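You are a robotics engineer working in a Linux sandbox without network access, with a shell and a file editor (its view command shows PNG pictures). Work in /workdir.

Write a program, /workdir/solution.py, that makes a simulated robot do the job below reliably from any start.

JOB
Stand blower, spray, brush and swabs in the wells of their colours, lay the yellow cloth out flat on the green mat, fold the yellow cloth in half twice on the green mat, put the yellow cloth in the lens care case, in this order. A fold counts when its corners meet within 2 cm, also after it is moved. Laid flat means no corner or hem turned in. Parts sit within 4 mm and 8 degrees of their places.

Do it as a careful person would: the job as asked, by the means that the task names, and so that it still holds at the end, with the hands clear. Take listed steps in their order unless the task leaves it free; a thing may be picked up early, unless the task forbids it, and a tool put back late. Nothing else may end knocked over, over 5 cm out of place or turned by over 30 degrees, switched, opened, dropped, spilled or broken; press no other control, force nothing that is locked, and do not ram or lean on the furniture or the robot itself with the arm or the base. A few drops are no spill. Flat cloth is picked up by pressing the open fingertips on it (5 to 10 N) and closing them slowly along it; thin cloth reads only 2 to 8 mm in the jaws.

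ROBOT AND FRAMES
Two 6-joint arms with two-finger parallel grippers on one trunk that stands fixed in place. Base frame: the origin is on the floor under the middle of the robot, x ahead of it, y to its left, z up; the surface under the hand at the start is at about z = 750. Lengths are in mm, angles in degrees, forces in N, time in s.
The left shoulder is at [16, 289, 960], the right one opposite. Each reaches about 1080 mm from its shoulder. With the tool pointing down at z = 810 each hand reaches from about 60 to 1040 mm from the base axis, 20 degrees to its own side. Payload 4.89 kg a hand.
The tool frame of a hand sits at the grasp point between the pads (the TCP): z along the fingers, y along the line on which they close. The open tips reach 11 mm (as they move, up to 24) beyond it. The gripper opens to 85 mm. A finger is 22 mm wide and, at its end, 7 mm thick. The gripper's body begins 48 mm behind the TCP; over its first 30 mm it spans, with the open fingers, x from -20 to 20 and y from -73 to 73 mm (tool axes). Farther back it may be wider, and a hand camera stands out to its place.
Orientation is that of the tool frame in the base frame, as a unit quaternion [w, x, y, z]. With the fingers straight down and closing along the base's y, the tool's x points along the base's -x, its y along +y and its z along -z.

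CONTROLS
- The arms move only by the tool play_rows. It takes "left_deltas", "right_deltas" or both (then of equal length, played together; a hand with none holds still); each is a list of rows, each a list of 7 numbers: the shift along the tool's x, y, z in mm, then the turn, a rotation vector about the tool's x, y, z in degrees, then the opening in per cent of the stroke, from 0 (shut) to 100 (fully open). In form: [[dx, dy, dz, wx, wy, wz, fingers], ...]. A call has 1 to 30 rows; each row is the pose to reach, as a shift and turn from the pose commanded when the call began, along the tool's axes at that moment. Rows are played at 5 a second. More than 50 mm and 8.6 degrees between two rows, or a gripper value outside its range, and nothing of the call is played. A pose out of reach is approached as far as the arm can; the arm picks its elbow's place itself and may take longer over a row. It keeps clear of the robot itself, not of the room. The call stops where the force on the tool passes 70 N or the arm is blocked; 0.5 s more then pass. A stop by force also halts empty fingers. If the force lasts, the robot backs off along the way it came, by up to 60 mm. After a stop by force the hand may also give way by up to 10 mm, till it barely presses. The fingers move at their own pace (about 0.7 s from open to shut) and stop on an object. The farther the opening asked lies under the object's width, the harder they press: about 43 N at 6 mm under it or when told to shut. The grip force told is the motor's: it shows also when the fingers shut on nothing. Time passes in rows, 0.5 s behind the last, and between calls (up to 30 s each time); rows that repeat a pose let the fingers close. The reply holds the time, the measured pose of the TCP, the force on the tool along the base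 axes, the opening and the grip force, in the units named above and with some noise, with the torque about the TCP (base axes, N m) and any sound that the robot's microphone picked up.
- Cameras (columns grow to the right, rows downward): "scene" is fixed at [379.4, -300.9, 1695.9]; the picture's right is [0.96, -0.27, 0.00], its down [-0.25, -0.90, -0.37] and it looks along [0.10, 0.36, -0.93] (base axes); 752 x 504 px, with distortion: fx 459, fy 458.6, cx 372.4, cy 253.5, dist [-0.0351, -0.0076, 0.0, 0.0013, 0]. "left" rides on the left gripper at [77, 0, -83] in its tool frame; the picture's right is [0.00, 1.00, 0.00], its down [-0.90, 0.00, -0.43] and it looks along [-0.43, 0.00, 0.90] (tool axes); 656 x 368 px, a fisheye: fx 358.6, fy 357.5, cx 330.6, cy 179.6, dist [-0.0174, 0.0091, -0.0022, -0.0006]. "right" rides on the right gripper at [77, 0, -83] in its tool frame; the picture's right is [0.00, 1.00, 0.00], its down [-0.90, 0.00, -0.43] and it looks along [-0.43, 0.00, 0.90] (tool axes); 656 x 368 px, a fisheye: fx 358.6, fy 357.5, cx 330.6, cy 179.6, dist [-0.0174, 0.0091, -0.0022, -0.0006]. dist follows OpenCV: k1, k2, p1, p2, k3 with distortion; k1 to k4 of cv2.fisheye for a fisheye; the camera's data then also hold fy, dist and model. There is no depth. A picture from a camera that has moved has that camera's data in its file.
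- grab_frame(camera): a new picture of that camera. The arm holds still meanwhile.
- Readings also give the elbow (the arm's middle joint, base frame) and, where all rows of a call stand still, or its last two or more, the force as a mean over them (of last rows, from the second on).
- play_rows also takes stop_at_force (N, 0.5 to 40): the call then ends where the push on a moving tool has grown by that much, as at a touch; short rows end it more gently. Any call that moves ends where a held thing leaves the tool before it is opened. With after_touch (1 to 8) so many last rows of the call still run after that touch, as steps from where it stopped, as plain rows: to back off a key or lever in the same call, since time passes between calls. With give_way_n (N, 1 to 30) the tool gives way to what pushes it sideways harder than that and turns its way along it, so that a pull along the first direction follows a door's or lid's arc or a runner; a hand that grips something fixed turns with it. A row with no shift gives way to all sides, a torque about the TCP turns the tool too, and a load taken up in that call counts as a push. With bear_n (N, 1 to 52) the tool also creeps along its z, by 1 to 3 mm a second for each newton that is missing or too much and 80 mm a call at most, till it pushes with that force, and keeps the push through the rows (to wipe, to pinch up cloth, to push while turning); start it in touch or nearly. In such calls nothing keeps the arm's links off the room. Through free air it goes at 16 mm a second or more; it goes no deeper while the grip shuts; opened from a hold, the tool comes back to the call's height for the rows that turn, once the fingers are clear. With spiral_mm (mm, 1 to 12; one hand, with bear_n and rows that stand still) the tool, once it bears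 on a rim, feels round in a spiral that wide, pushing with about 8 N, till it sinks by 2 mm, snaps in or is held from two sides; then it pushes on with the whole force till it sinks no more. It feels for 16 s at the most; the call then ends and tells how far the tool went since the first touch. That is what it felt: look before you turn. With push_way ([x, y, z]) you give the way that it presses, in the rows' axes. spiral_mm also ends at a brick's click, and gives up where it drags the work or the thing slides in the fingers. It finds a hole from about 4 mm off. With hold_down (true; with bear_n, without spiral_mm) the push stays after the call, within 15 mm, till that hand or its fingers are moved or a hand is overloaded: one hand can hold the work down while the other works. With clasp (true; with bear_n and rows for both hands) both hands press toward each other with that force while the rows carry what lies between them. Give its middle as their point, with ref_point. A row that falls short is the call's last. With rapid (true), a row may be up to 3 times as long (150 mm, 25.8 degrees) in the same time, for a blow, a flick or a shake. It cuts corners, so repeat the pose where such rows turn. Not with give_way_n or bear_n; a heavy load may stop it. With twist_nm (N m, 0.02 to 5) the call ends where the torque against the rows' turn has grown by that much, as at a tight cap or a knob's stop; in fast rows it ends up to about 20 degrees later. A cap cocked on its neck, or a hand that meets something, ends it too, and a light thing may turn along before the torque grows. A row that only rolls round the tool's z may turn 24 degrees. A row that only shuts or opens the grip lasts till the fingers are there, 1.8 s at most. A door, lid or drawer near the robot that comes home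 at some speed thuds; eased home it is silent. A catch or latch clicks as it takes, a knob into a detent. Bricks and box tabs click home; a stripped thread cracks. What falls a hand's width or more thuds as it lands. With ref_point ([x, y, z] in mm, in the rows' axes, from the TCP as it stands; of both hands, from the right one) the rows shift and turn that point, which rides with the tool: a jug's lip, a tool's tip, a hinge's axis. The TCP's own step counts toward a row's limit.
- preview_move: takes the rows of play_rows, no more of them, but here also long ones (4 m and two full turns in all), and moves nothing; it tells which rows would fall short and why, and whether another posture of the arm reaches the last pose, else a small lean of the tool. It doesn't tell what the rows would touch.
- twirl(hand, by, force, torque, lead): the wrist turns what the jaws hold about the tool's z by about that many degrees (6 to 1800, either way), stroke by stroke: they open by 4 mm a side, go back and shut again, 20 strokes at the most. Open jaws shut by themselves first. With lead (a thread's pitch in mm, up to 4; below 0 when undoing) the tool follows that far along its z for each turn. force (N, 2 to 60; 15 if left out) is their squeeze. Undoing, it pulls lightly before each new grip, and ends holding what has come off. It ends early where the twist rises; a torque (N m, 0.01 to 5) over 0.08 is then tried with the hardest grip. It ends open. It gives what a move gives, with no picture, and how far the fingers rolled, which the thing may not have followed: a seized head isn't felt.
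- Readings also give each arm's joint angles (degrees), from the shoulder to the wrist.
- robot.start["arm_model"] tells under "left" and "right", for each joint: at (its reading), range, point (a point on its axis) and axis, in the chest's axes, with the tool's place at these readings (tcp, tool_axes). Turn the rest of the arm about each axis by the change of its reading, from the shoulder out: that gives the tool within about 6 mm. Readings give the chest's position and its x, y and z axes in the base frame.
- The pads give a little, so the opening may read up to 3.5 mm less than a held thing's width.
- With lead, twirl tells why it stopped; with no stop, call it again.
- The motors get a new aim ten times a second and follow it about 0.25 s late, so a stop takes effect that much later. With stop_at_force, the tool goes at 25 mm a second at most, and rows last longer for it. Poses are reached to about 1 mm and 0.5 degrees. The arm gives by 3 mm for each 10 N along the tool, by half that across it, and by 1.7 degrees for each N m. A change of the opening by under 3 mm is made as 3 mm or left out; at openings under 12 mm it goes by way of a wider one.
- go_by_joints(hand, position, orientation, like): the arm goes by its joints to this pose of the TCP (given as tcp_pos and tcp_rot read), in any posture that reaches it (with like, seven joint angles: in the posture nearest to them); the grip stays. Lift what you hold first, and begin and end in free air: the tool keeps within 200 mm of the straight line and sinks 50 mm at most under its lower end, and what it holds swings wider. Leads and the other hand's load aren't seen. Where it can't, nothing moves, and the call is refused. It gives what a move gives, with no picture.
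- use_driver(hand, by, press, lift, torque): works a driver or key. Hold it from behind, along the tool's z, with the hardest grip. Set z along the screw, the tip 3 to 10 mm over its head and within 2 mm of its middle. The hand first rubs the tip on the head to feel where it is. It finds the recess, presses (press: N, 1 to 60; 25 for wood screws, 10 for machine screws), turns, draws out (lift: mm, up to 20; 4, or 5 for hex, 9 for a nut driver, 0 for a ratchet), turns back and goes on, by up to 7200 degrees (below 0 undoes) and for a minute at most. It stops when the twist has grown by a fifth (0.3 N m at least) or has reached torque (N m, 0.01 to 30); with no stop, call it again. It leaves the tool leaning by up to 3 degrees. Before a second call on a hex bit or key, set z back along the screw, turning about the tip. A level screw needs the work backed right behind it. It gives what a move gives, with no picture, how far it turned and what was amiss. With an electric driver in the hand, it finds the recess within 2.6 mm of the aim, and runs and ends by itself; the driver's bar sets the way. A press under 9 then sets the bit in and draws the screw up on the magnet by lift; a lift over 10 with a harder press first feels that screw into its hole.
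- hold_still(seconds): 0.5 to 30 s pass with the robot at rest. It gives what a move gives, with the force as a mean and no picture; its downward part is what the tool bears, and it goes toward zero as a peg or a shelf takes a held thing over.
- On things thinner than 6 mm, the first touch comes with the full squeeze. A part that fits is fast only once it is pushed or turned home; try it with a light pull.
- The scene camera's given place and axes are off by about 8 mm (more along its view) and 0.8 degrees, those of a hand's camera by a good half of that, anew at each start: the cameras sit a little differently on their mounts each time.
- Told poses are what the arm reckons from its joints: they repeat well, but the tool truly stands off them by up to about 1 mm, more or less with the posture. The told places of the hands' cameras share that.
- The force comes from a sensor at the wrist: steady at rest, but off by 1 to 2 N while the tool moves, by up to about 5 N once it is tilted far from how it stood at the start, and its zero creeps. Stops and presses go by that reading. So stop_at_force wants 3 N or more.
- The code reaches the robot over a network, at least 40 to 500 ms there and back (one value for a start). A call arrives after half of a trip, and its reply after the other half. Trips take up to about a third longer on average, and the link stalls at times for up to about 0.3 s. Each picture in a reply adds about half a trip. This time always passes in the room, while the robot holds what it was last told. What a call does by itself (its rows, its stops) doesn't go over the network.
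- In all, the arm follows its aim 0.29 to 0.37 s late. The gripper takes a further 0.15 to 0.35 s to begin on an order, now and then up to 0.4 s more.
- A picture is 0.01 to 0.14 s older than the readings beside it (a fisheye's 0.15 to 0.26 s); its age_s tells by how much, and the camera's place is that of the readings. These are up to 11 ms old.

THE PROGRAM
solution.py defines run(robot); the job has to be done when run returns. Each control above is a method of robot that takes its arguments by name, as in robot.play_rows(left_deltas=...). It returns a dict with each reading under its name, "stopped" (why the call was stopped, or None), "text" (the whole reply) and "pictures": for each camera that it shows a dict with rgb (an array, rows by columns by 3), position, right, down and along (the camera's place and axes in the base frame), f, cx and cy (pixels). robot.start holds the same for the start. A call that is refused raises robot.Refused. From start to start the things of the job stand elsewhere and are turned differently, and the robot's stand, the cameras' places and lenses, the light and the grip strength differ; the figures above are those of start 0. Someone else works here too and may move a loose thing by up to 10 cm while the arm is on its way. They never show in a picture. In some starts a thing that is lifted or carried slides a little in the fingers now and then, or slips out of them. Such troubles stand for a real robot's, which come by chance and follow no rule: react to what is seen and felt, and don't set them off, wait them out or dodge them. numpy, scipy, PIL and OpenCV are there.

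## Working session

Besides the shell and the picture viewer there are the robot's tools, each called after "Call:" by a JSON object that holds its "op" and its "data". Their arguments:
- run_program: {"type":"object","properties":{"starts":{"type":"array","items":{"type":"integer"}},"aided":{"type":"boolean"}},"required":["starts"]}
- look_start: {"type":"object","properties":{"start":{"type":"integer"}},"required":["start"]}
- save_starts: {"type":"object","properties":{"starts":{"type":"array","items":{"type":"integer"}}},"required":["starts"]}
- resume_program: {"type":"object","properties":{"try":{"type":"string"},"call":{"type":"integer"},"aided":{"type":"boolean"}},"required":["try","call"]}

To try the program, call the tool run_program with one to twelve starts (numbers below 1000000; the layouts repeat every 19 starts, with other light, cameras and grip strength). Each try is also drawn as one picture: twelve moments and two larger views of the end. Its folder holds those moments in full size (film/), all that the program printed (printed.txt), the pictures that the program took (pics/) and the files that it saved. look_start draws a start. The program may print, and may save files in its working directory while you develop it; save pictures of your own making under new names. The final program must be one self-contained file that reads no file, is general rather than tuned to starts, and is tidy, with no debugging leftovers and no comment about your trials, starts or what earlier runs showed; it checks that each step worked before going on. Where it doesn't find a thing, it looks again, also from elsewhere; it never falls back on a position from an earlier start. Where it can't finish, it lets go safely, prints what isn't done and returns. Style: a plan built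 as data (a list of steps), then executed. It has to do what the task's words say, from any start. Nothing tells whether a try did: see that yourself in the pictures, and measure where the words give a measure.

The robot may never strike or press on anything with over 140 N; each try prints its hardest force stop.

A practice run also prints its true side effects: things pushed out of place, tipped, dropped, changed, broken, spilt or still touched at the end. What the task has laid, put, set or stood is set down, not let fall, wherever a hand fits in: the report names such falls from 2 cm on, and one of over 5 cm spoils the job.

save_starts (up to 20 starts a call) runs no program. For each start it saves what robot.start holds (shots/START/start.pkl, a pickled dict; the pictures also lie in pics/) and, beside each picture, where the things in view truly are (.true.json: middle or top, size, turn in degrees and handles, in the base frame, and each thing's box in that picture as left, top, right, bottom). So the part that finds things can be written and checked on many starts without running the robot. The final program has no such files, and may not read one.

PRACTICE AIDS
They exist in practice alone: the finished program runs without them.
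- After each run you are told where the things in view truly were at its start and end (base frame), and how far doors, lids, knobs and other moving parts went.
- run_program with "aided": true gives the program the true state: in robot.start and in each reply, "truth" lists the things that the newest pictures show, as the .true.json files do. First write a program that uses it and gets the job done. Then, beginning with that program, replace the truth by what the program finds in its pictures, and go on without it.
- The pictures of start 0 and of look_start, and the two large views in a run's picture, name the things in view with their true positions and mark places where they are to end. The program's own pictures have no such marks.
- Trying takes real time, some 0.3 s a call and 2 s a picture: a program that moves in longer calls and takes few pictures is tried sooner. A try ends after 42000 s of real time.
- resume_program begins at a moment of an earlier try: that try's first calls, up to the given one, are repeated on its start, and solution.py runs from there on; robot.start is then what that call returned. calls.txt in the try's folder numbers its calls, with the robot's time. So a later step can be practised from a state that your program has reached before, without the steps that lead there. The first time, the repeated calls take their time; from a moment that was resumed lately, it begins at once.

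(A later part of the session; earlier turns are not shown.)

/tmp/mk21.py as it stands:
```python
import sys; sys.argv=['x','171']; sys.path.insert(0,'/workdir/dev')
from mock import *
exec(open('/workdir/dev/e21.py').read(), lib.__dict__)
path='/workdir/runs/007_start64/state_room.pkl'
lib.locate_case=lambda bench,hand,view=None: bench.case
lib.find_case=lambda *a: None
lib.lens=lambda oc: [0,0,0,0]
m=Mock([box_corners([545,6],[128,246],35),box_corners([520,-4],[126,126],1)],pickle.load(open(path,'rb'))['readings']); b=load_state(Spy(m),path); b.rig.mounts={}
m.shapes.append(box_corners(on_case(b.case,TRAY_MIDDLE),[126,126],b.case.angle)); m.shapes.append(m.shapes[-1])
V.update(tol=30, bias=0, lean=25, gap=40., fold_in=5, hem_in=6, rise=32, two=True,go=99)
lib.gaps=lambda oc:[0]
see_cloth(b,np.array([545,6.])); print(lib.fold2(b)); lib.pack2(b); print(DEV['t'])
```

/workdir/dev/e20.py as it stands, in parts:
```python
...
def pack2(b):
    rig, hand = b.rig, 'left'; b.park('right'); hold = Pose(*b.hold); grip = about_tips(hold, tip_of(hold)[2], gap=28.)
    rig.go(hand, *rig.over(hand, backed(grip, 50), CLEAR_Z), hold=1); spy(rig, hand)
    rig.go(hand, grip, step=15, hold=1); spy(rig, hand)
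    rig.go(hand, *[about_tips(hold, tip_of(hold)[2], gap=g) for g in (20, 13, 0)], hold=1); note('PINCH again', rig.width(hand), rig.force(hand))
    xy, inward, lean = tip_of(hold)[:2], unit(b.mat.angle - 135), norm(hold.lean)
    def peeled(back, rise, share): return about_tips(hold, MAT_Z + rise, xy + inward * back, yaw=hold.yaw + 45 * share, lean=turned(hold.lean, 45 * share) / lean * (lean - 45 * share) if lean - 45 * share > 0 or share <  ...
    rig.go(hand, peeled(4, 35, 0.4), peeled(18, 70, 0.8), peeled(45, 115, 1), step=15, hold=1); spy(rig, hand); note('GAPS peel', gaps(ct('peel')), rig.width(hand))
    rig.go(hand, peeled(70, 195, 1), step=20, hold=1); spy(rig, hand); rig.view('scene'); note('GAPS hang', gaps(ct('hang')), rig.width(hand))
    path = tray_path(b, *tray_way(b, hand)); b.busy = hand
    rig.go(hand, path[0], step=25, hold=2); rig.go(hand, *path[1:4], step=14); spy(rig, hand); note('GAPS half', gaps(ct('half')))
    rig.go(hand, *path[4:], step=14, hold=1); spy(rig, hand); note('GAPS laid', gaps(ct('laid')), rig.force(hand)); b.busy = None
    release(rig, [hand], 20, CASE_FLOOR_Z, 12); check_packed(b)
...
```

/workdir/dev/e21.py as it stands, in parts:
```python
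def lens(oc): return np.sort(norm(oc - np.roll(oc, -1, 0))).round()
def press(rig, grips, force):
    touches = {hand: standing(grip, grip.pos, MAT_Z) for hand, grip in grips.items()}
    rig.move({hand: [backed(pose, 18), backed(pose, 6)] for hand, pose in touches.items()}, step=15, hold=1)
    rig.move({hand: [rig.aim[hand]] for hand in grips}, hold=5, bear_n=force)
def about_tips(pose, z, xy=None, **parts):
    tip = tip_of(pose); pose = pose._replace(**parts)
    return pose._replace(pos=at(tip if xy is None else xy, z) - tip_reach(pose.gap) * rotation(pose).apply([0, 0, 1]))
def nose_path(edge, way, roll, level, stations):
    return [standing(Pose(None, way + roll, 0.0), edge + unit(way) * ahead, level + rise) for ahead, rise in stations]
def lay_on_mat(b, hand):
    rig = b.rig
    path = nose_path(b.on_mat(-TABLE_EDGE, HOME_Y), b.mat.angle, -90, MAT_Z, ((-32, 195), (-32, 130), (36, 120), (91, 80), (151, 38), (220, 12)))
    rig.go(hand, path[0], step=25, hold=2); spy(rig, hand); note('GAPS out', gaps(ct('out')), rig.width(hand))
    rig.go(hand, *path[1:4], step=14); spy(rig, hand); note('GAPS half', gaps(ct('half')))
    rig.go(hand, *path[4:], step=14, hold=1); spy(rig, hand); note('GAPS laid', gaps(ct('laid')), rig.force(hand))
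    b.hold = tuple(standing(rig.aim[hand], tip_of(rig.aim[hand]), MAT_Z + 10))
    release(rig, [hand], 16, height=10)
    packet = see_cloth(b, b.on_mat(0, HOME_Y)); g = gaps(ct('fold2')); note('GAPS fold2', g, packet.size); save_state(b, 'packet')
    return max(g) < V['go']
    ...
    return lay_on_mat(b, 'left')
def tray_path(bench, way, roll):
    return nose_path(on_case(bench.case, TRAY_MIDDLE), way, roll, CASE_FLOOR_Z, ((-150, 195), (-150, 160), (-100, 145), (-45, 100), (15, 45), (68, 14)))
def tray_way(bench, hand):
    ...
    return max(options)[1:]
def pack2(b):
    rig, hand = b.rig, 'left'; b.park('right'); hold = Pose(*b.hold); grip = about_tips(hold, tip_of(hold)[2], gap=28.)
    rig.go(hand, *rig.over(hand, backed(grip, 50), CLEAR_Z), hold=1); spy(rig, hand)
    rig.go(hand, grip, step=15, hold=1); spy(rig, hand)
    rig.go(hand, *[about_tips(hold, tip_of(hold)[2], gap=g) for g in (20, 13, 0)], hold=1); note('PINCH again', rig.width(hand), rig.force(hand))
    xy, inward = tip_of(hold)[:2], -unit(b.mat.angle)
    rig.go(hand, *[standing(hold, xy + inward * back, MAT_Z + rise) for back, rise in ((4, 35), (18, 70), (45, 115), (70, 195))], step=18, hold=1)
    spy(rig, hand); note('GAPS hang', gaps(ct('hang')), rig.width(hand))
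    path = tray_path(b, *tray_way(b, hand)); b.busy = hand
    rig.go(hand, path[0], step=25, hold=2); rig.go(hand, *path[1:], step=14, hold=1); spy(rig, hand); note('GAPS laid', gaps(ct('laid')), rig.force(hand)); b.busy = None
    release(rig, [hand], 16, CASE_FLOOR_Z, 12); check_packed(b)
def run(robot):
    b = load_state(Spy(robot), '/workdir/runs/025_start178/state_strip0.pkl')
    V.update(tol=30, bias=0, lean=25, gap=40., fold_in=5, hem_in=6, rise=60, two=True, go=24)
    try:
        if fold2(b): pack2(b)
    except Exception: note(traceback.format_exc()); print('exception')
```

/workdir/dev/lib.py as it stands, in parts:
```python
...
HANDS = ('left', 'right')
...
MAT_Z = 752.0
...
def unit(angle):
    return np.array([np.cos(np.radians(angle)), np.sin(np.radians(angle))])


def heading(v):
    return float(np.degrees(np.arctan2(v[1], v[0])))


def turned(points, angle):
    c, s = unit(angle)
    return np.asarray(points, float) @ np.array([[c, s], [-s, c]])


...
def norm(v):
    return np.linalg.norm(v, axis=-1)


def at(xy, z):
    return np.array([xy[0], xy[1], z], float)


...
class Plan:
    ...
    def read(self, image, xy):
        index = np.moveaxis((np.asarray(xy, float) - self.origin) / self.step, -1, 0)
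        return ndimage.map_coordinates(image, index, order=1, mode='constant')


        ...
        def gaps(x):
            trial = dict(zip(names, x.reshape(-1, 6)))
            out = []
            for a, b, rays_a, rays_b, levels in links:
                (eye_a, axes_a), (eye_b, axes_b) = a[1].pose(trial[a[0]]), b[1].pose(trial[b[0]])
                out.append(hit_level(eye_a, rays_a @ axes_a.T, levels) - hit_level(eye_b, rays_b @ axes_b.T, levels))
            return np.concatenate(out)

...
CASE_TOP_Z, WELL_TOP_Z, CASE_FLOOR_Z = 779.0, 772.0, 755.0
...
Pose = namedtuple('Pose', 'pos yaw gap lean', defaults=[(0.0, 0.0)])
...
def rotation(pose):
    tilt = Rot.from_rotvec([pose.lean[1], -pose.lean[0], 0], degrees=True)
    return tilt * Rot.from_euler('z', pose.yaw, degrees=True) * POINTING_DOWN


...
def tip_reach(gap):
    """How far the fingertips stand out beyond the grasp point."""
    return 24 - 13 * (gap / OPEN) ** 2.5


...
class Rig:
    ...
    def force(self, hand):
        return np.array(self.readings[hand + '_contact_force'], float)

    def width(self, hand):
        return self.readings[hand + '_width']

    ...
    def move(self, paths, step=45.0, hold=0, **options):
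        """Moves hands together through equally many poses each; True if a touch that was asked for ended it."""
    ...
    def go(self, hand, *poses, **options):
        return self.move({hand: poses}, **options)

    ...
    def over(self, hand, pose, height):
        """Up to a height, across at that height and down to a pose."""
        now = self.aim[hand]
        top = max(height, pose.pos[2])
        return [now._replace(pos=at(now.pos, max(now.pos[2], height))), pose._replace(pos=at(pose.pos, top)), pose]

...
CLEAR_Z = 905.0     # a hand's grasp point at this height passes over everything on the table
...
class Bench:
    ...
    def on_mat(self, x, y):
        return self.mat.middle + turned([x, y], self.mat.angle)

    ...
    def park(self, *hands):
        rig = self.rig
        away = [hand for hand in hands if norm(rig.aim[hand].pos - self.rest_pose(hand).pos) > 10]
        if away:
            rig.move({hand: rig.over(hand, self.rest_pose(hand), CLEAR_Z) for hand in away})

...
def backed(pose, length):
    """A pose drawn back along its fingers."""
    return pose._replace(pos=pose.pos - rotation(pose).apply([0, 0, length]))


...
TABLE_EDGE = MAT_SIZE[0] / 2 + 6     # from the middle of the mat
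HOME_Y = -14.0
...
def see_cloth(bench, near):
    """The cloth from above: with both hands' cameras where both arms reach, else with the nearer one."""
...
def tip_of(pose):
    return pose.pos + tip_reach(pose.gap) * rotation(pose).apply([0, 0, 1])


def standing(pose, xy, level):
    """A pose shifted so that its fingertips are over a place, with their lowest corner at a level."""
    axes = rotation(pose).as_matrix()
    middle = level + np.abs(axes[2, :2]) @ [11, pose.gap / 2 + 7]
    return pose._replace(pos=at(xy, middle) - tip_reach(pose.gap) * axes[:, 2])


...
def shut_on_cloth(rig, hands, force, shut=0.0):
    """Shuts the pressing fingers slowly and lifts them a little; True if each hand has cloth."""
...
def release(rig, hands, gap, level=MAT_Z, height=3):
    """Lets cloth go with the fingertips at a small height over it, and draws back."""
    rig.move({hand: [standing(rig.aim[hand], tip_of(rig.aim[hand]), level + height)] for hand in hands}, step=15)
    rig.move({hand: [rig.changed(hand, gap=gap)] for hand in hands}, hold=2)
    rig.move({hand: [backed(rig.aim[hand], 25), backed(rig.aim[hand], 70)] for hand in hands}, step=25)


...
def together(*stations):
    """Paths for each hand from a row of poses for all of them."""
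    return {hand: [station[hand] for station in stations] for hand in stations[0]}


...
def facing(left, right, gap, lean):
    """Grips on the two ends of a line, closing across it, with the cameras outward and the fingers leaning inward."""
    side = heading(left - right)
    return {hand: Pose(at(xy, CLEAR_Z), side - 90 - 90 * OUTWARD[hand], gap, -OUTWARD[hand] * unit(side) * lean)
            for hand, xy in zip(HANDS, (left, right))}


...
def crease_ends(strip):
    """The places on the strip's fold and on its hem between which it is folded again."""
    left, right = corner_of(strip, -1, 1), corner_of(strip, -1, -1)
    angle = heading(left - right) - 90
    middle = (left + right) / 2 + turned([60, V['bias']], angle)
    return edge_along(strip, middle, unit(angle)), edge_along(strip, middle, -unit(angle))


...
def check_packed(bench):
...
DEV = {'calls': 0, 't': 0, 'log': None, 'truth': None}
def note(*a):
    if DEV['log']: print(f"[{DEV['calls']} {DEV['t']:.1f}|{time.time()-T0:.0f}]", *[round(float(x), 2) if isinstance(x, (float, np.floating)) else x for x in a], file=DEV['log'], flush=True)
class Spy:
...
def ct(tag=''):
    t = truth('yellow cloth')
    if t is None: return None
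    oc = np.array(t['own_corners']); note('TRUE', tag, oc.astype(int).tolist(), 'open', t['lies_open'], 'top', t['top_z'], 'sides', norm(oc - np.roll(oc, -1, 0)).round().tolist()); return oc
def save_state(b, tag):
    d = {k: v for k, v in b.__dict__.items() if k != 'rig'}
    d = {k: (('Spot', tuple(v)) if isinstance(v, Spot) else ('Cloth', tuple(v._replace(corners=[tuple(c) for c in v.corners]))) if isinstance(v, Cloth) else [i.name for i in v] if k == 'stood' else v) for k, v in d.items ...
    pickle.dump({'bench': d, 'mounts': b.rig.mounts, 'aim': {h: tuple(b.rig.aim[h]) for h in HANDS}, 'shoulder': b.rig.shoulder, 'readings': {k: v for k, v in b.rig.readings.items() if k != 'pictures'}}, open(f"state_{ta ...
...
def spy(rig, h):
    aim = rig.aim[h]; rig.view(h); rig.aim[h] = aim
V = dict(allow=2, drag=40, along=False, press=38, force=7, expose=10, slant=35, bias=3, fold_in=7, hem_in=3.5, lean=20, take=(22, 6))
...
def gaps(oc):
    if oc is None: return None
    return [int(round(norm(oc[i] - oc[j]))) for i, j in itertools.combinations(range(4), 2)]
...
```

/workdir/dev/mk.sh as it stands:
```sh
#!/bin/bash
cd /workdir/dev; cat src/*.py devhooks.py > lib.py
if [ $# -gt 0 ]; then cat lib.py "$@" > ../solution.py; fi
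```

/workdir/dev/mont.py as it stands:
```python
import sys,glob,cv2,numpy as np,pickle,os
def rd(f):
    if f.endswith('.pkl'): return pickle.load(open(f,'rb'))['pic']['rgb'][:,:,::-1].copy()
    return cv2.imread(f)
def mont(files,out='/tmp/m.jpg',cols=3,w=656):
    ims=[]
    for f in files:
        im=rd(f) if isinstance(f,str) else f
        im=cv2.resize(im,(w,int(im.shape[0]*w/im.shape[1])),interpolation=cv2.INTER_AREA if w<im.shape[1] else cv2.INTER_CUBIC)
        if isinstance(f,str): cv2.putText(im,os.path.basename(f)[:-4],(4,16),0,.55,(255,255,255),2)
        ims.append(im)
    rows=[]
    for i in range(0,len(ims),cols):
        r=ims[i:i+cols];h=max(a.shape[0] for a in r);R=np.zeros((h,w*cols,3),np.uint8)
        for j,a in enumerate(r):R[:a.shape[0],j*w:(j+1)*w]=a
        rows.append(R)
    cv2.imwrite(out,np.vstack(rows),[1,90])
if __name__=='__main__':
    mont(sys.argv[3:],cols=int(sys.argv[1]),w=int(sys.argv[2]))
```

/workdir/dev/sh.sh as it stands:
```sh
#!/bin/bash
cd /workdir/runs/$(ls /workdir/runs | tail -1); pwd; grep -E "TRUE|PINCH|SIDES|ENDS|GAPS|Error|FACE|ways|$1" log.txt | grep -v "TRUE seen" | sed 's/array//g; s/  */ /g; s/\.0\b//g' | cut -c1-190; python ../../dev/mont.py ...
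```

```bash
cd /workdir/dev; python - <<'EOF'
s=open('e21.py').read()
a=s.index('def lay_on_mat'); b=s.index('def tray_path')
s=s[:a]+'''_play = Spy.__getattr__
def _logged(s, n):
    f = _play(s, n)
    def g(**k):
        t0 = DEV['t']; rep = f(**k)
        if n == 'play_rows' and rep['time_s'] - t0 > 6.5 and len(k.get('left_deltas', k.get('right_deltas'))) < 7: note('SLOW', k, rep.get('text', '')[:400])
        return rep
    return g
Spy.__getattr__ = _logged
def fold2(b):
    rig = b.rig; more = 11 * unit(V['lean'])[0]
    fold, hem = crease_ends(b.cloth); side = heading(fold - hem); across = unit(side); note('ENDS', fold, hem)
    grips = facing(fold - across * (V['fold_in'] + more), hem + across * (V['hem_in'] + more), V['gap'], V['lean'])
    rig.move({h: rig.over(h, backed(standing(g, g.pos, MAT_Z), 70), CLEAR_Z) for h, g in grips.items()})
    press(rig, {'left': grips['left']}, 7); assert shut_on_cloth(rig, ['left'], 7); low = rig.aim['left']
    rise = V['rise']; back = 112 - np.sqrt(112 ** 2 - rise ** 2)
    rig.go('left', standing(low, tip_of(low)[:2] - across * back, MAT_Z + rise), step=10, hold=1)
    press(rig, {'right': grips['right']}, 7)
    assert shut_on_cloth(rig, ['right'], 7); sides = lens(ct('pinched')); note('SIDES', sides); assert sides[3] - sides[2] < 15
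    line = tip_of(rig.aim['left']) - tip_of(rig.aim['right']); span = [norm(line)]; note('LINE', line, span)
    def holding(nose, side, slope):
        way = at(unit(side) * unit(slope)[0], unit(slope)[1])
        poses = {'left': Pose(None, side - 180, 0.0, -unit(side) * (V['lean'] - V['lspread'] - slope)), 'right': Pose(None, side, 0.0, unit(side) * (V['rlean'] + slope * V['rfollow']))}
        return {h: p._replace(pos=nose - way * span[0] * (h == 'right') - tip_reach(0) * rotation(p).apply([0, 0, 1])) for h, p in poses.items()}
    xy = tip_of(rig.aim['left'])[:2]
    rig.move(together(holding(at(xy, MAT_Z + 100), side, 25)), step=12, hold=1)
    before = norm(tip_of(rig.aim['left']) - tip_of(rig.aim['right'])); span[0] += 18
    rig.move(together(holding(at(xy, MAT_Z + 100), side, 25)), step=2, stop_at_force=3)
    span[0] = norm(tip_of(rig.aim['left']) - tip_of(rig.aim['right'])) - 2; note('TAUT', before, span, [rig.width(h) for h in HANDS]); spy(rig, 'right'); ct('taut')
    square = b.mat.angle; edge = b.on_mat(-TABLE_EDGE, HOME_Y + 10)
    def station(ahead, rise, pitch):
        way = at(turned([unit(pitch)[0], 1], square), unit(pitch)[1]) / 2 ** 0.5
        return holding(at(edge + unit(square) * ahead, MAT_Z + rise), heading(way), np.degrees(np.arcsin(way[2])))
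    rig.move(together(holding(at(xy, MAT_Z + 185), side, 45), station(-32, 185, 90)), step=25, hold=2)
    spy(rig, 'right'); spy(rig, 'left'); note('GAPS out', gaps(ct('out')))
    rig.move(together(station(-32, 130, 90), station(36, 120, 72), station(91, 82, 42)), step=14); spy(rig, 'right'); note('GAPS half', gaps(ct('half')))
    rig.move(together(station(151, 42, 15), station(220, 19, 0)), step=14, hold=1); spy(rig, 'right'); spy(rig, 'left'); note('GAPS laid', gaps(ct('laid')), [rig.width(h) for h in HANDS], [rig.force(h) for h in HANDS])
    b.hold = tuple(standing(rig.aim['left'], tip_of(rig.aim['left']), MAT_Z + 10))
    release(rig, HANDS, 16, height=10)
    packet = see_cloth(b, b.on_mat(0, HOME_Y)); g = gaps(ct('fold2')); note('GAPS fold2', g, packet.size); save_state(b, 'packet')
    return max(g) < V['go']
'''+s[b:]
a=s.index('def pack2'); b=s.index('def run(')
s=s[:a]+'''def pack2(b):
    rig, hand = b.rig, 'left'; b.park('right'); hold = Pose(*b.hold); grip = about_tips(hold, tip_of(hold)[2], gap=28.)
    rig.go(hand, *rig.over(hand, backed(grip, 50), CLEAR_Z), hold=1); spy(rig, hand)
    rig.go(hand, grip, step=15, hold=1); spy(rig, hand)
    rig.go(hand, about_tips(hold, tip_of(hold)[2], gap=0.), hold=2); note('PINCH again', rig.width(hand), rig.force(hand))
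    xy, inward, lean = tip_of(hold)[:2], -unit(b.mat.angle), norm(hold.lean)
    def peeled(back, rise, share): return about_tips(hold, MAT_Z + rise, xy + inward * back, yaw=hold.yaw + 45 * share, lean=turned(hold.lean, 45 * share) / lean * (lean - V['turn'] * share))
    rig.go(hand, peeled(4, 35, 0.4), peeled(18, 70, 0.8), peeled(45, 115, 1), peeled(70, 195, 1), step=18, hold=1); spy(rig, hand); note('GAPS hang', gaps(ct('hang')), rig.width(hand))
    path = tray_path(b, *tray_way(b, hand)); b.busy = hand
    rig.go(hand, path[0], step=25, hold=2); rig.go(hand, *path[1:], step=14, hold=1); spy(rig, hand); note('GAPS laid', gaps(ct('laid')), rig.force(hand)); b.busy = None
    release(rig, [hand], 16, CASE_FLOOR_Z, 14); check_packed(b)
'''+s[b:]
s=s.replace("two=True, go=24","go=28, lspread=0, rlean=12, rfollow=0.7, turn=35")
s=s.replace("""def nose_path(edge, way, roll, level, stations):
    return [standing(Pose(None, way + roll, 0.0),""","""def nose_path(edge, way, roll, level, stations):
    return [standing(Pose(None, way + roll, 0.0, -unit(way + roll) * (V['turn'] - V['lean']) * np.sign(-roll) * np.sign(-roll)),""")
open('e24.py','w').write(s)
EOF
./mk.sh e24.py; sed 's/e21/e24/; s/two=True,go=99/go=99, lspread=0, rlean=12, rfollow=0.7, turn=35/' /tmp/mk21.py > /tmp/mk24.py; python /tmp/mk24.py; cat mock.py | head -50
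```

```text
True
81.3
import sys, os; sys.path.insert(0,'/workdir'); sys.path.insert(0,'/workdir/dev')
os.makedirs('/tmp/mock_start%s'%(sys.argv[1] if len(sys.argv)>1 else 0),exist_ok=True); os.chdir('/tmp/mock_start%s'%(sys.argv[1] if len(sys.argv)>1 else 0))
import lib; from lib import *
st=pickle.load(open('/workdir/shots/7/start.pkl','rb'))
CAM=np.array([[0,1,0],[-.9026,0,-.4305],[-.4305,0,.9026]]).T
class Mock:
    class Refused(Exception): pass
    def __init__(s,shapes,readings):
        s.start={**st,**readings}; s.r={k:v for k,v in s.start.items() if k!='pictures'}; s.shapes=shapes; s.t=0; s.held=False
    def pose(s,h):
        w,x,y,z=s.r[h+'_tcp_rot']; return np.array(s.r[h+'_tcp_pos'],float),Rot.from_quat([x,y,z,w])
    def play_rows(s,**k):
        stopped=None
        for h in HANDS:
            rows=k.get(h+'_deltas')
            if not rows: continue
            assert 1<=len(rows)<=30
            p,R=s.pose(h); last=(np.zeros(3),Rot.identity())
            if 'stop_at_force' in k: rows=rows[:max(len(rows)//5,1)]; stopped='touch'
            for r in rows:
                q=Rot.from_rotvec(r[3:6],degrees=True)
                assert norm(r[:3]-last[0])<=50 and np.degrees((last[1].inv()*q).magnitude())<=8.6,(r,last)
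                last=(np.array(r[:3]),q)
            p=p+R.apply(last[0]); R=R*last[1]; g=rows[-1][6]*.85
            if 'bear_n' in k: p[2]=777
            if p[2]<772: print('LOW',h,p)
            if g==0: s.held=True
            if g>0 and s.held and s.r[h+'_width']<3: s.held=False; s.shapes=s.shapes[1:] or s.shapes
            x,y,z,w=R.as_quat(); s.r.update({h+'_tcp_pos':p.tolist(),h+'_tcp_rot':[w,x,y,z],h+'_width':max(g,2.)})
        s.t+=len(k.get("left_deltas") or k["right_deltas"])*.2+.7
        return {**s.r,'stopped':stopped,'text':'','time_s':s.t}
    def grab_frame(s,camera):
        pic=dict(st['pictures'][camera])
        if camera!='scene':
            p,R=s.pose(camera); pic['position']=p+R.apply([77,0,-83]); A=R.as_matrix()@CAM
            pic['right'],pic['down'],pic['along']=A.T
        v=View(pic); H,W=v.rgb.shape[:2]; px=np.stack(np.meshgrid(np.arange(W),np.arange(H)),-1).reshape(-1,2)
        xy=v.on_level(px,754); im=np.zeros((H*W,3),np.uint8)+[110,50,35]
        im[box_distance(xy,[544,10],MAT_SIZE)<0]=[70,140,95]
        poly=s.shapes[0]
        if s.held and len(s.shapes)==3: poly=box_corners([545,55],[124,150],2)
        im=im.reshape(H,W,3).astype(np.uint8)
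        if len(poly)==4: poly=np.concatenate([np.linspace(a,b,30) for a,b in zip(poly,np.roll(poly,-1,0))])
        uv=v.project(np.column_stack([poly,np.full(len(poly),754)])); uv=uv[uv[:,0]>-999]
        if len(uv): cv2.fillPoly(im,[np.int32(uv*16)],(230,185,50),shift=4)
        pic['rgb']=im
        return {'pictures':{camera:pic},'time_s':s.t}
def rec(n):
    d=pickle.load(open(f'/workdir/runs/{n}_right.pkl','rb')); t=[x for x in d['truth'] if x['name']=='yellow cloth'][0]; m=[x for x in d['truth'] if x['name']=='green mat'][0]
    return find_cloth([View(d['pic'],d['mount'])],t['centre'][:2]).outline[::2]-m['top'][:2]+[544,10]
```

Call:
{"op": "resume_program", "data": {"try": "025_start178", "call": 101, "aided": true}}

```text
start 178: the program ran to its end; ended at 278 s after 27 calls; force stops 0; side effects: none; picture: runs/035_start178/film.png
truly, at the start (base frame, mm): lens care case middle [563.0, 177.0, 766.0], turned -19.0 degrees; orange air blower middle [471.0, -236.0, 799.0], turned 100.0 degrees; blue spray bottle middle [474.0, -469.0, 791.0], turned -47.0 degrees; green lens brush middle [466.0, -300.0, 794.0], turned 124.0 degrees; purple swab tube middle [518.0, -341.0, 787.0], turned -135.0 degrees; yellow cloth middle [618.0, -301.0, 767.0], its own corners [[630.0, -200.0, 751.0], [580.0, -280.0, 751.0], [547.0, -411.0, 751.0], [713.0, -287.0, 755.0]], 35% lying open; green mat top [544.0, 10.0, 752.0], turned -90.0 degrees; lens care case top [551.0, 142.0, 757.0], turned -19.0 degrees; lens cap middle [783.0, -433.0, 822.0], turned -78.0 degrees; focus ring middle [792.0, -431.0, 822.0], turned to 20.0 degrees (shut 0.0, open 120.0); console power button middle [824.0, 57.0, 788.0], slid to -0.0 (shut 0.0, open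 2.0); tilt foot middle [826.0, -356.0, 857.0], turned -77.0 degrees; rubber foot middle [831.0, -222.0, 868.0], turned -78.0 degrees; rubber foot middle [880.0, -445.0, 868.0], turned -78.0 degrees; red video plug middle [526.0, -703.0, 756.0], turned 0.0 degrees; white power plug middle [483.0, -703.0, 755.0], turned 0.0 degrees
truly, at the end (base frame, mm): lens care case middle [562.0, 325.0, 765.0], turned -19.0 degrees; orange air blower middle [471.0, -236.0, 799.0], turned 100.0 degrees; blue spray bottle middle [474.0, -469.0, 791.0], turned -47.0 degrees; green lens brush middle [466.0, -300.0, 794.0], turned 124.0 degrees; purple swab tube middle [518.0, -341.0, 787.0], turned -135.0 degrees; yellow cloth middle [541.0, -3.0, 762.0], its own corners [[500.0, -20.0, 757.0], [471.0, -26.0, 753.0], [460.0, 0.0, 753.0], [462.0, 2.0, 755.0]], 29% lying open; green mat top [544.0, 10.0, 752.0], turned -90.0 degrees; lens care case top [550.0, 290.0, 756.0], turned -19.0 degrees; rubber foot middle [831.0, -222.0, 868.0], turned -78.0 degrees
truly, parts that move: focus ring turns from 0 (shut) to 120 (open) degrees: 20 at the start, 20 to 20 on the way, 20 at the end; console power button slides from 0 (shut) to 2 (open) mm: -0 at the start, -0 to -0 on the way, -0 at the end
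```

```bash
cd /workdir; dev/sh.sh "TAUT|LINE" 3 600; grep -A6 SLOW runs/035_start178/log.txt | cut -c1-700 | head -20
```

```text
/workdir/runs/035_start178
[0 0|3] ENDS [591.03 39.61] [489.48 -31.64]
[5 232.7|122] PINCH [3.3] [2.6]
[10 251.4|413] PINCH [4] [4]
[10 251.4|413] TRUE pinched [[562, -107, 754], [565, -103, 753], [448, 66, 764], [450, 65, 764]] open 0.33 top 829 sides [5, 206, 2, 205]
[10 251.4|413] SIDES [ 2. 5. 205. 206.]
[10 251.4|413] LINE [61.24 38.54 48.9 ] [87.3312076171217]
[12 255.8|476] TAUT 87.33 [103.33120761712172] [2.6, 4]
[13 255.8|480] TRUE taut [[551, -91, 755], [547, -82, 753], [462, 31, 753], [462, 28, 754]] open 0.27 top 863 sides [10, 141, 3, 149]
[16 260.2|548] TRUE out [[393, -23, 792], [378, -14, 787], [346, 1, 783], [327, -14, 792]] open 0.14 top 950 sides [18, 36, 26, 67]
[16 260.2|548] GAPS out [18, 54, 67, 36, 51, 26]
[18 264|600] TRUE half [[405, -15, 761], [375, -27, 740], [362, -3, 736], [365, -8, 738]] open 0.2 top 846 sides [39, 28, 6, 47]
[18 264|600] GAPS half [39, 51, 47, 28, 22, 6]
[21 267.4|662] TRUE laid [[500, -20, 756], [471, -26, 753], [459, -1, 753], [461, 0, 755]] open 0.25 top 791 sides [30, 28, 3, 44]
[21 267.4|662] GAPS laid [30, 45, 44, 28, 28, 3] [2.6, 3.6] [([-1.7, -0.8, 0.6]), ([0.4, 0. , 0.3])]
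[27 277.2|716] TRUE fold2 [[500, -20, 757], [471, -26, 753], [460, 0, 753], [462, 2, 755]] open 0.29 top 780 sides [30, 28, 3, 44]
[27 277.2|716] GAPS fold2 [30, 45, 44, 28, 29, 3] [131.07 133.7 ]
[9 250.2|393] SLOW {'right_deltas': [[0.0, 0.0, 0.0, 0.0, 0.0, 0.0, 35.294117647058826], [0.0, 0.0, 0.0, 0.0, 0.0, 0.0, 23.52941176470588], [0.0, 0.0, 0.0, 0.0, 0.0, 0.0, 11.76470588235294], [0.0, 0.0, 0.0, 0.0, 0.0, 0.0, 0.0]], 'bear_n': 7} time_s: 250.2
left_tcp_pos: [571.3, 25.0, 837.7]
left_tcp_rot: [0.067, 0.93, 0.295, -0.208]
left_contact_force: [-0.4, 0.0, 0.1]
left_mean force: [-0.55, -0.02, -0.07]
left_moment: [0.03, -0.05, -0.05]
left_width: 2.6
```

View /tmp/m.jpg

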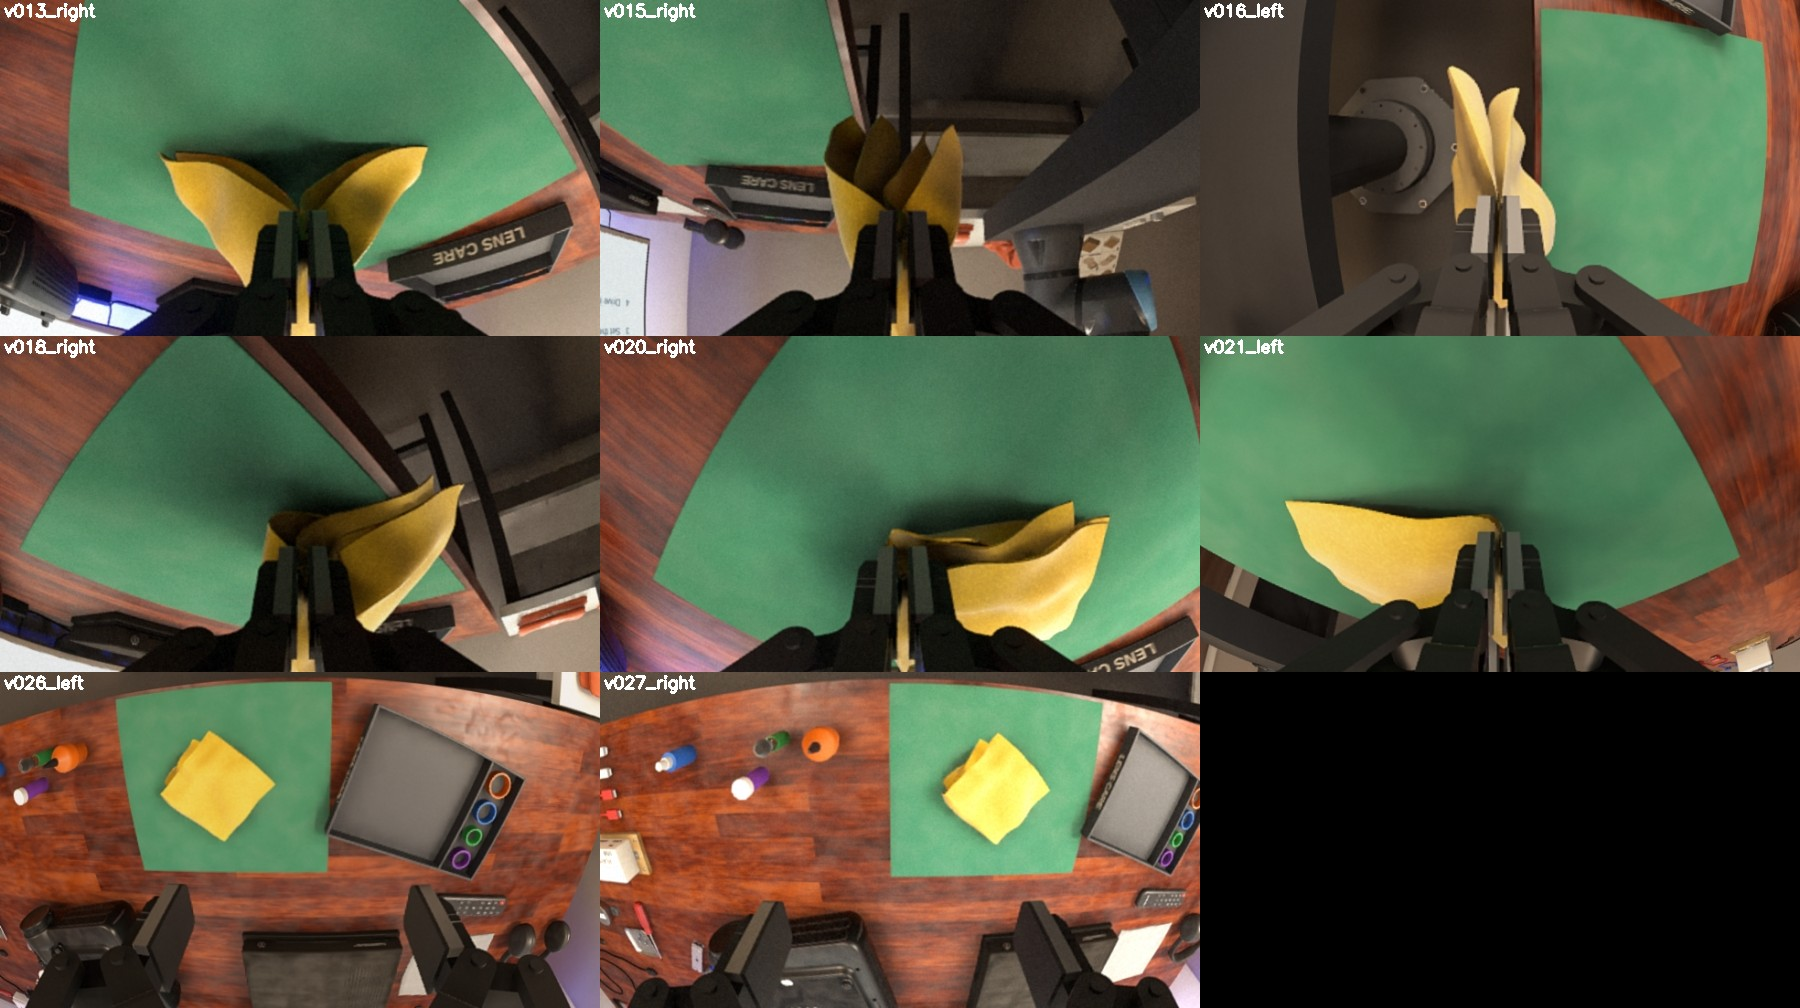

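```bash
cd /workdir/dev
python - <<'EOF'
s=open('e24.py').read()
a=s.index("    xy = tip_of(rig.aim['left'])[:2]\n    rig.move(together(holding(at(xy, MAT_Z + 100)"); b=s.index("    b.hold = ")
s=s[:a]+'''    xy = tip_of(rig.aim['left'])[:2]
    rig.move(together(holding(at(xy, MAT_Z + 70), side, 0)), step=10, hold=1)
    before = norm(tip_of(rig.aim['left']) - tip_of(rig.aim['right'])); span[0] += 36
    rig.move(together(holding(at(xy, MAT_Z + 70), side, 0)), step=2, stop_at_force=3)
    span[0] = norm(tip_of(rig.aim['left']) - tip_of(rig.aim['right'])) - 2; note('TAUT', before, span, [rig.width(h) for h in HANDS]); spy(rig, 'right'); ct('taut')
    square = b.mat.angle; edge = b.on_mat(-TABLE_EDGE, HOME_Y + 50)
    def station(ahead, rise): return holding(at(edge + unit(square) * ahead, MAT_Z + rise), square + 90, 0)
    rig.move(together(holding(at(xy, MAT_Z + 135), side, 0), station(-40, 135)), step=25, hold=2)
    spy(rig, 'right'); spy(rig, 'left'); note('GAPS out', gaps(ct('out')))
    low = V['low']
    rig.move(together(station(-40, low), station(0, low)), step=14); spy(rig, 'right'); ct('edge')
    rig.move(together(station(45, low)), step=10); spy(rig, 'right'); note('GAPS half', gaps(ct('half')), [rig.force(h) for h in HANDS])
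    rig.move(together(station(170, low)), step=14, hold=1); spy(rig, 'right'); spy(rig, 'left'); note('GAPS laid', gaps(ct('laid')), [rig.width(h) for h in HANDS], [rig.force(h) for h in HANDS])
'''+s[b:]
s=s.replace("lspread=0, rlean=12, rfollow=0.7, turn=35","lspread=2, rlean=2, rfollow=0.7, turn=35, low=17")
s=s.replace("inward, lean = tip_of(hold)[:2], -unit(b.mat.angle),","inward, lean = tip_of(hold)[:2], unit(b.mat.angle - 135),")
s=s.replace("if n == 'play_rows' and rep['time_s'] - t0 > 6.5 and len(k.get('left_deltas', k.get('right_deltas'))) < 7: note('SLOW', k, rep.get('text', '')[:400])","if n == 'play_rows' and len(k.get('left_deltas', k.get('right_deltas'))) < 5: note('CALL', rep['time_s'] - t0, str(k)[:200])")
open('e25.py','w').write(s)
EOF
./mk.sh e25.py; sed 's/e24/e25/; s/turn=35/turn=35,low=17/' /tmp/mk24.py > /tmp/mk25.py; python /tmp/mk25.py
```

```text
True
80.60000000000001
```

Call:
{"op": "resume_program", "data": {"try": "025_start178", "call": 101, "aided": true}}

```text
start 178: the program ran to its end; ended at 314 s after 50 calls; force stops 0; side effects: none; picture: runs/036_start178/film.png
truly, at the start (base frame, mm): lens care case middle [563.0, 177.0, 766.0], turned -19.0 degrees; orange air blower middle [471.0, -236.0, 799.0], turned 100.0 degrees; blue spray bottle middle [474.0, -469.0, 791.0], turned -47.0 degrees; green lens brush middle [466.0, -300.0, 794.0], turned 124.0 degrees; purple swab tube middle [518.0, -341.0, 787.0], turned -135.0 degrees; yellow cloth middle [618.0, -301.0, 767.0], its own corners [[630.0, -200.0, 751.0], [580.0, -280.0, 751.0], [547.0, -411.0, 751.0], [713.0, -287.0, 755.0]], 35% lying open; green mat top [544.0, 10.0, 752.0], turned -90.0 degrees; lens care case top [551.0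, 142.0, 757.0], turned -19.0 degrees; lens cap middle [783.0, -433.0, 822.0], turned -78.0 degrees; focus ring middle [792.0, -431.0, 822.0], turned to 20.0 degrees (shut 0.0, open 120.0); console power button middle [824.0, 57.0, 788.0], slid to -0.0 (shut 0.0, open 2.0); tilt foot middle [826.0, -356.0, 857.0], turned -77.0 degrees; rubber foot middle [831.0, -222.0, 868.0], turned -78.0 degrees; rubber foot middle [880.0, -445.0, 868.0], turned -78.0 degrees; red video plug middle [526.0, -703.0, 756.0], turned 0.0 degrees; white power plug middle [483.0, -703.0, 755.0], turned 0.0 degrees
truly, at the end (base frame, mm): lens care case middle [562.0, 325.0, 765.0], turned -19.0 degrees; orange air blower middle [471.0, -236.0, 799.0], turned 100.0 degrees; blue spray bottle middle [474.0, -469.0, 791.0], turned -47.0 degrees; green lens brush middle [466.0, -300.0, 794.0], turned 124.0 degrees; purple swab tube middle [518.0, -341.0, 787.0], turned -135.0 degrees; yellow cloth middle [515.0, -2.0, 757.0], its own corners [[468.0, -63.0, 753.0], [458.0, -54.0, 753.0], [455.0, -61.0, 760.0], [455.0, -57.0, 761.0]], 26% lying open; green mat top [544.0, 10.0, 752.0], turned -90.0 degrees; lens care case top [550.0, 290.0, 756.0], turned -19.0 degrees
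truly, parts that move: focus ring turns from 0 (shut) to 120 (open) degrees: 20 at the start, 20 to 20 on the way, 20 at the end; console power button slides from 0 (shut) to 2 (open) mm: -0 at the start, -0 to -0 on the way, -0 at the end
exception
```

```bash
cd /workdir; dev/sh.sh "TAUT|LINE" 4 480; grep CALL runs/036_start178/log.txt | cut -c1-200 | head -20; tail -5 runs/036_start178/log.txt
```

```text
/workdir/runs/036_start178
[0 0|2] ENDS [591.03 39.61] [489.48 -31.64]
[5 232.7|98] PINCH [3.3] [2.6]
[10 247.2|314] PINCH [3.3] [3.3]
[10 247.2|314] TRUE pinched [[562, -106, 755], [565, -103, 753], [449, 66, 765], [451, 65, 765]] open 0.33 top 829 sides [5, 205, 2, 204]
[10 247.2|314] SIDES [ 2. 5. 204. 205.]
[10 247.2|314] LINE [61. 38.21 48.94] [87.03563437573543]
[12 252.6|392] TAUT 87.04 [106.16200040684036] [2.6, 3.3]
[13 252.6|395] TRUE taut [[525, -103, 760], [529, -98, 753], [442, 26, 753], [443, 23, 755]] open 0.29 top 838 sides [9, 151, 4, 150]
[16 256.4|462] TRUE out [[363, -48, 784], [361, -53, 777], [349, -57, 777], [335, -54, 790]] open 0.13 top 905 sides [9, 13, 19, 29]
[16 256.4|462] GAPS out [9, 18, 29, 13, 29, 19]
[18 259.8|519] TRUE edge [[383, -59, 666], [380, -54, 660], [369, -57, 661], [359, -52, 675]] open 0.11 top 787 sides [8, 11, 18, 27]
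[20 261.6|553] TRUE half [[383, -63, 708], [376, -53, 702], [367, -59, 702], [365, -58, 704]] open 0.17 top 787 sides [14, 11, 3, 19]
[20 261.6|553] GAPS half [14, 18, 19, 11, 12, 3] [([-0.1, 0.1, -0.3]), ([-0.3, 0.3, 0.2])]
[23 264.4|616] TRUE laid [[468, -63, 753], [459, -54, 753], [455, -61, 759], [454, -58, 761]] open 0.24 top 787 sides [13, 10, 4, 17]
[23 264.4|616] GAPS laid [13, 14, 17, 10, 10, 4] [2.6, 3.3] [([-0.6, -0.2, 0.6]), ([-0.8, 0.4, 0.2])]
[29 274.3|697] TRUE fold2 [[468, -63, 753], [458, -54, 753], [455, -60, 760], [454, -57, 761]] open 0.27 top 770 sides [13, 10, 3, 17]
[29 274.3|697] GAPS fold2 [13, 15, 17, 10, 9, 3] [131.04 125.4 ]
[35 286.5|759] PINCH again 0 [ 0.3 -0.3 3.2]
[37 290.8|786] TRUE hang [[468, -63, 753], [458, -54, 753], [455, -61, 760], [455, -57, 761]] open 0.26 top 770 sides [13, 10, 4, 16]
[37 290.8|786] GAPS hang [13, 15, 16, 10, 9, 4] 0
[37 290.8|786] ways [[19, 26, -90], [9, 26, 90], [18, 116, -90], [5, -244, 90]]
[40 299.7|817] TRUE laid [[468, -63, 753], [458, -54, 753], [455, -61, 760], [455, -57, 761]] open 0.26 top 770 sides [13, 10, 4, 16]
[40 299.7|817] GAPS laid [13, 15, 16, 10, 9, 4] [ 0. -0.5 0.8]
[50 314|860] TRUE tray [[468, -63, 753], [458, -54, 753], [455, -61, 760], [455, -57, 761]] open 0.26 top 770 sides [13, 10, 4, 16]
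[50 314|860] GAPS tray [13, 15, 16, 10, 9, 4] [131.69 124.79]
[4 231.4|83] CALL 3.1 {'left_deltas': [[0.0, 0.0, 0.0, 0.0, 0.0, 0.0, 35.294117647058826], [0.0, 0.0, 0.0, 0.0, 0.0, 0.0, 23.52941176470588], [0.0, 0.0, 0.0, 0.0, 0.0, 0.0, 11.76470588235294], [0.0, 0
[5 232.7|98] CALL 1.3 {'left_deltas': [[-5.955545238233413, 0.060936683883701326, -12.669955313098487, 0.0, 0.0, 0.0, 0.0], [-5.955545238233413, 0.060936683883701326, -12.669955313098487, 0.0, 0.0, 0.
[9 245.9|293] CALL 7.4 {'right_deltas': [[0.0, 0.0, 0.0, 0.0, 0.0, 0.0, 35.294117647058826], [0.0, 0.0, 0.0, 0.0, 0.0, 0.0, 23.52941176470588], [0.0, 0.0, 0.0, 0.0, 0.0, 0.0, 11.76470588235294], [0.0,
[10 247.2|314] CALL 1.3 {'right_deltas': [[-5.947378421352639, -0.03808114243427288, -12.673880216406493, 0.0, 0.0, 0.0, 0.0], [-5.947378421352639, -0.03808114243427288, -12.673880216406493, 0.0, 0.0,
[24 265.6|633] CALL 1.2 {'left_deltas': [[1.0557389369493813, 2.2498316431678905e-16, 2.4871650723044536, 0.0, 0.0, 0.0, 0.0]], 'right_deltas': [[0.2308987533465395, -2.2954227186623957e-17, 6.6120751
[25 268.2|667] CALL 2.6 {'left_deltas': [[0.0, 0.0, 0.0, 0.0, 0.0, 0.0, 18.823529411764707], [0.0, 0.0, 0.0, 0.0, 0.0, 0.0, 18.823529411764707], [0.0, 0.0, 0.0, 0.0, 0.0, 0.0, 18.823529411764707]], 'r
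[26 269.6|679] CALL 1.4 {'left_deltas': [[5.2395753767446636e-15, -1.9555605836231183e-16, -12.499999999999993, 0.0, 0.0, 0.0, 18.823529411764707], [1.0479150753489327e-14, -3.9111211672462366e-16, -2
[35 286.5|759] CALL 2.4 {'left_deltas': [[-2.3161163656504735e-14, -1.2666376073501768e-17, -0.8096384343428451, 0.0, 0.0, 0.0, 0.0], [-2.3161163656504735e-14, -1.2666376073501768e-17, -0.809638434342
[41 300.8|820] CALL 1.1 {'left_deltas': [[0.0, 0.0, 0.0, 0.0, 0.0, 0.0, 0.0]]}
[42 302.4|823] CALL 1.6 {'left_deltas': [[0.0, 0.0, 0.0, 0.0, 0.0, 0.0, 18.823529411764707], [0.0, 0.0, 0.0, 0.0, 0.0, 0.0, 18.823529411764707], [0.0, 0.0, 0.0, 0.0, 0.0, 0.0, 18.823529411764707]]}
[43 303.9|827] CALL 1.5 {'left_deltas': [[-1.698414877966948e-14, -1.9852821895495073e-14, -12.500000000000028, 0.0, 0.0, 0.0, 18.823529411764707], [1.576969394386805e-14, -1.483664803938664e-14, -25.
                                                ~~~~~~~~~~~~^^^
  File "solution.py", line 2120, in check_packed
    raise Spoiled
<run_path>.Spoiled
```

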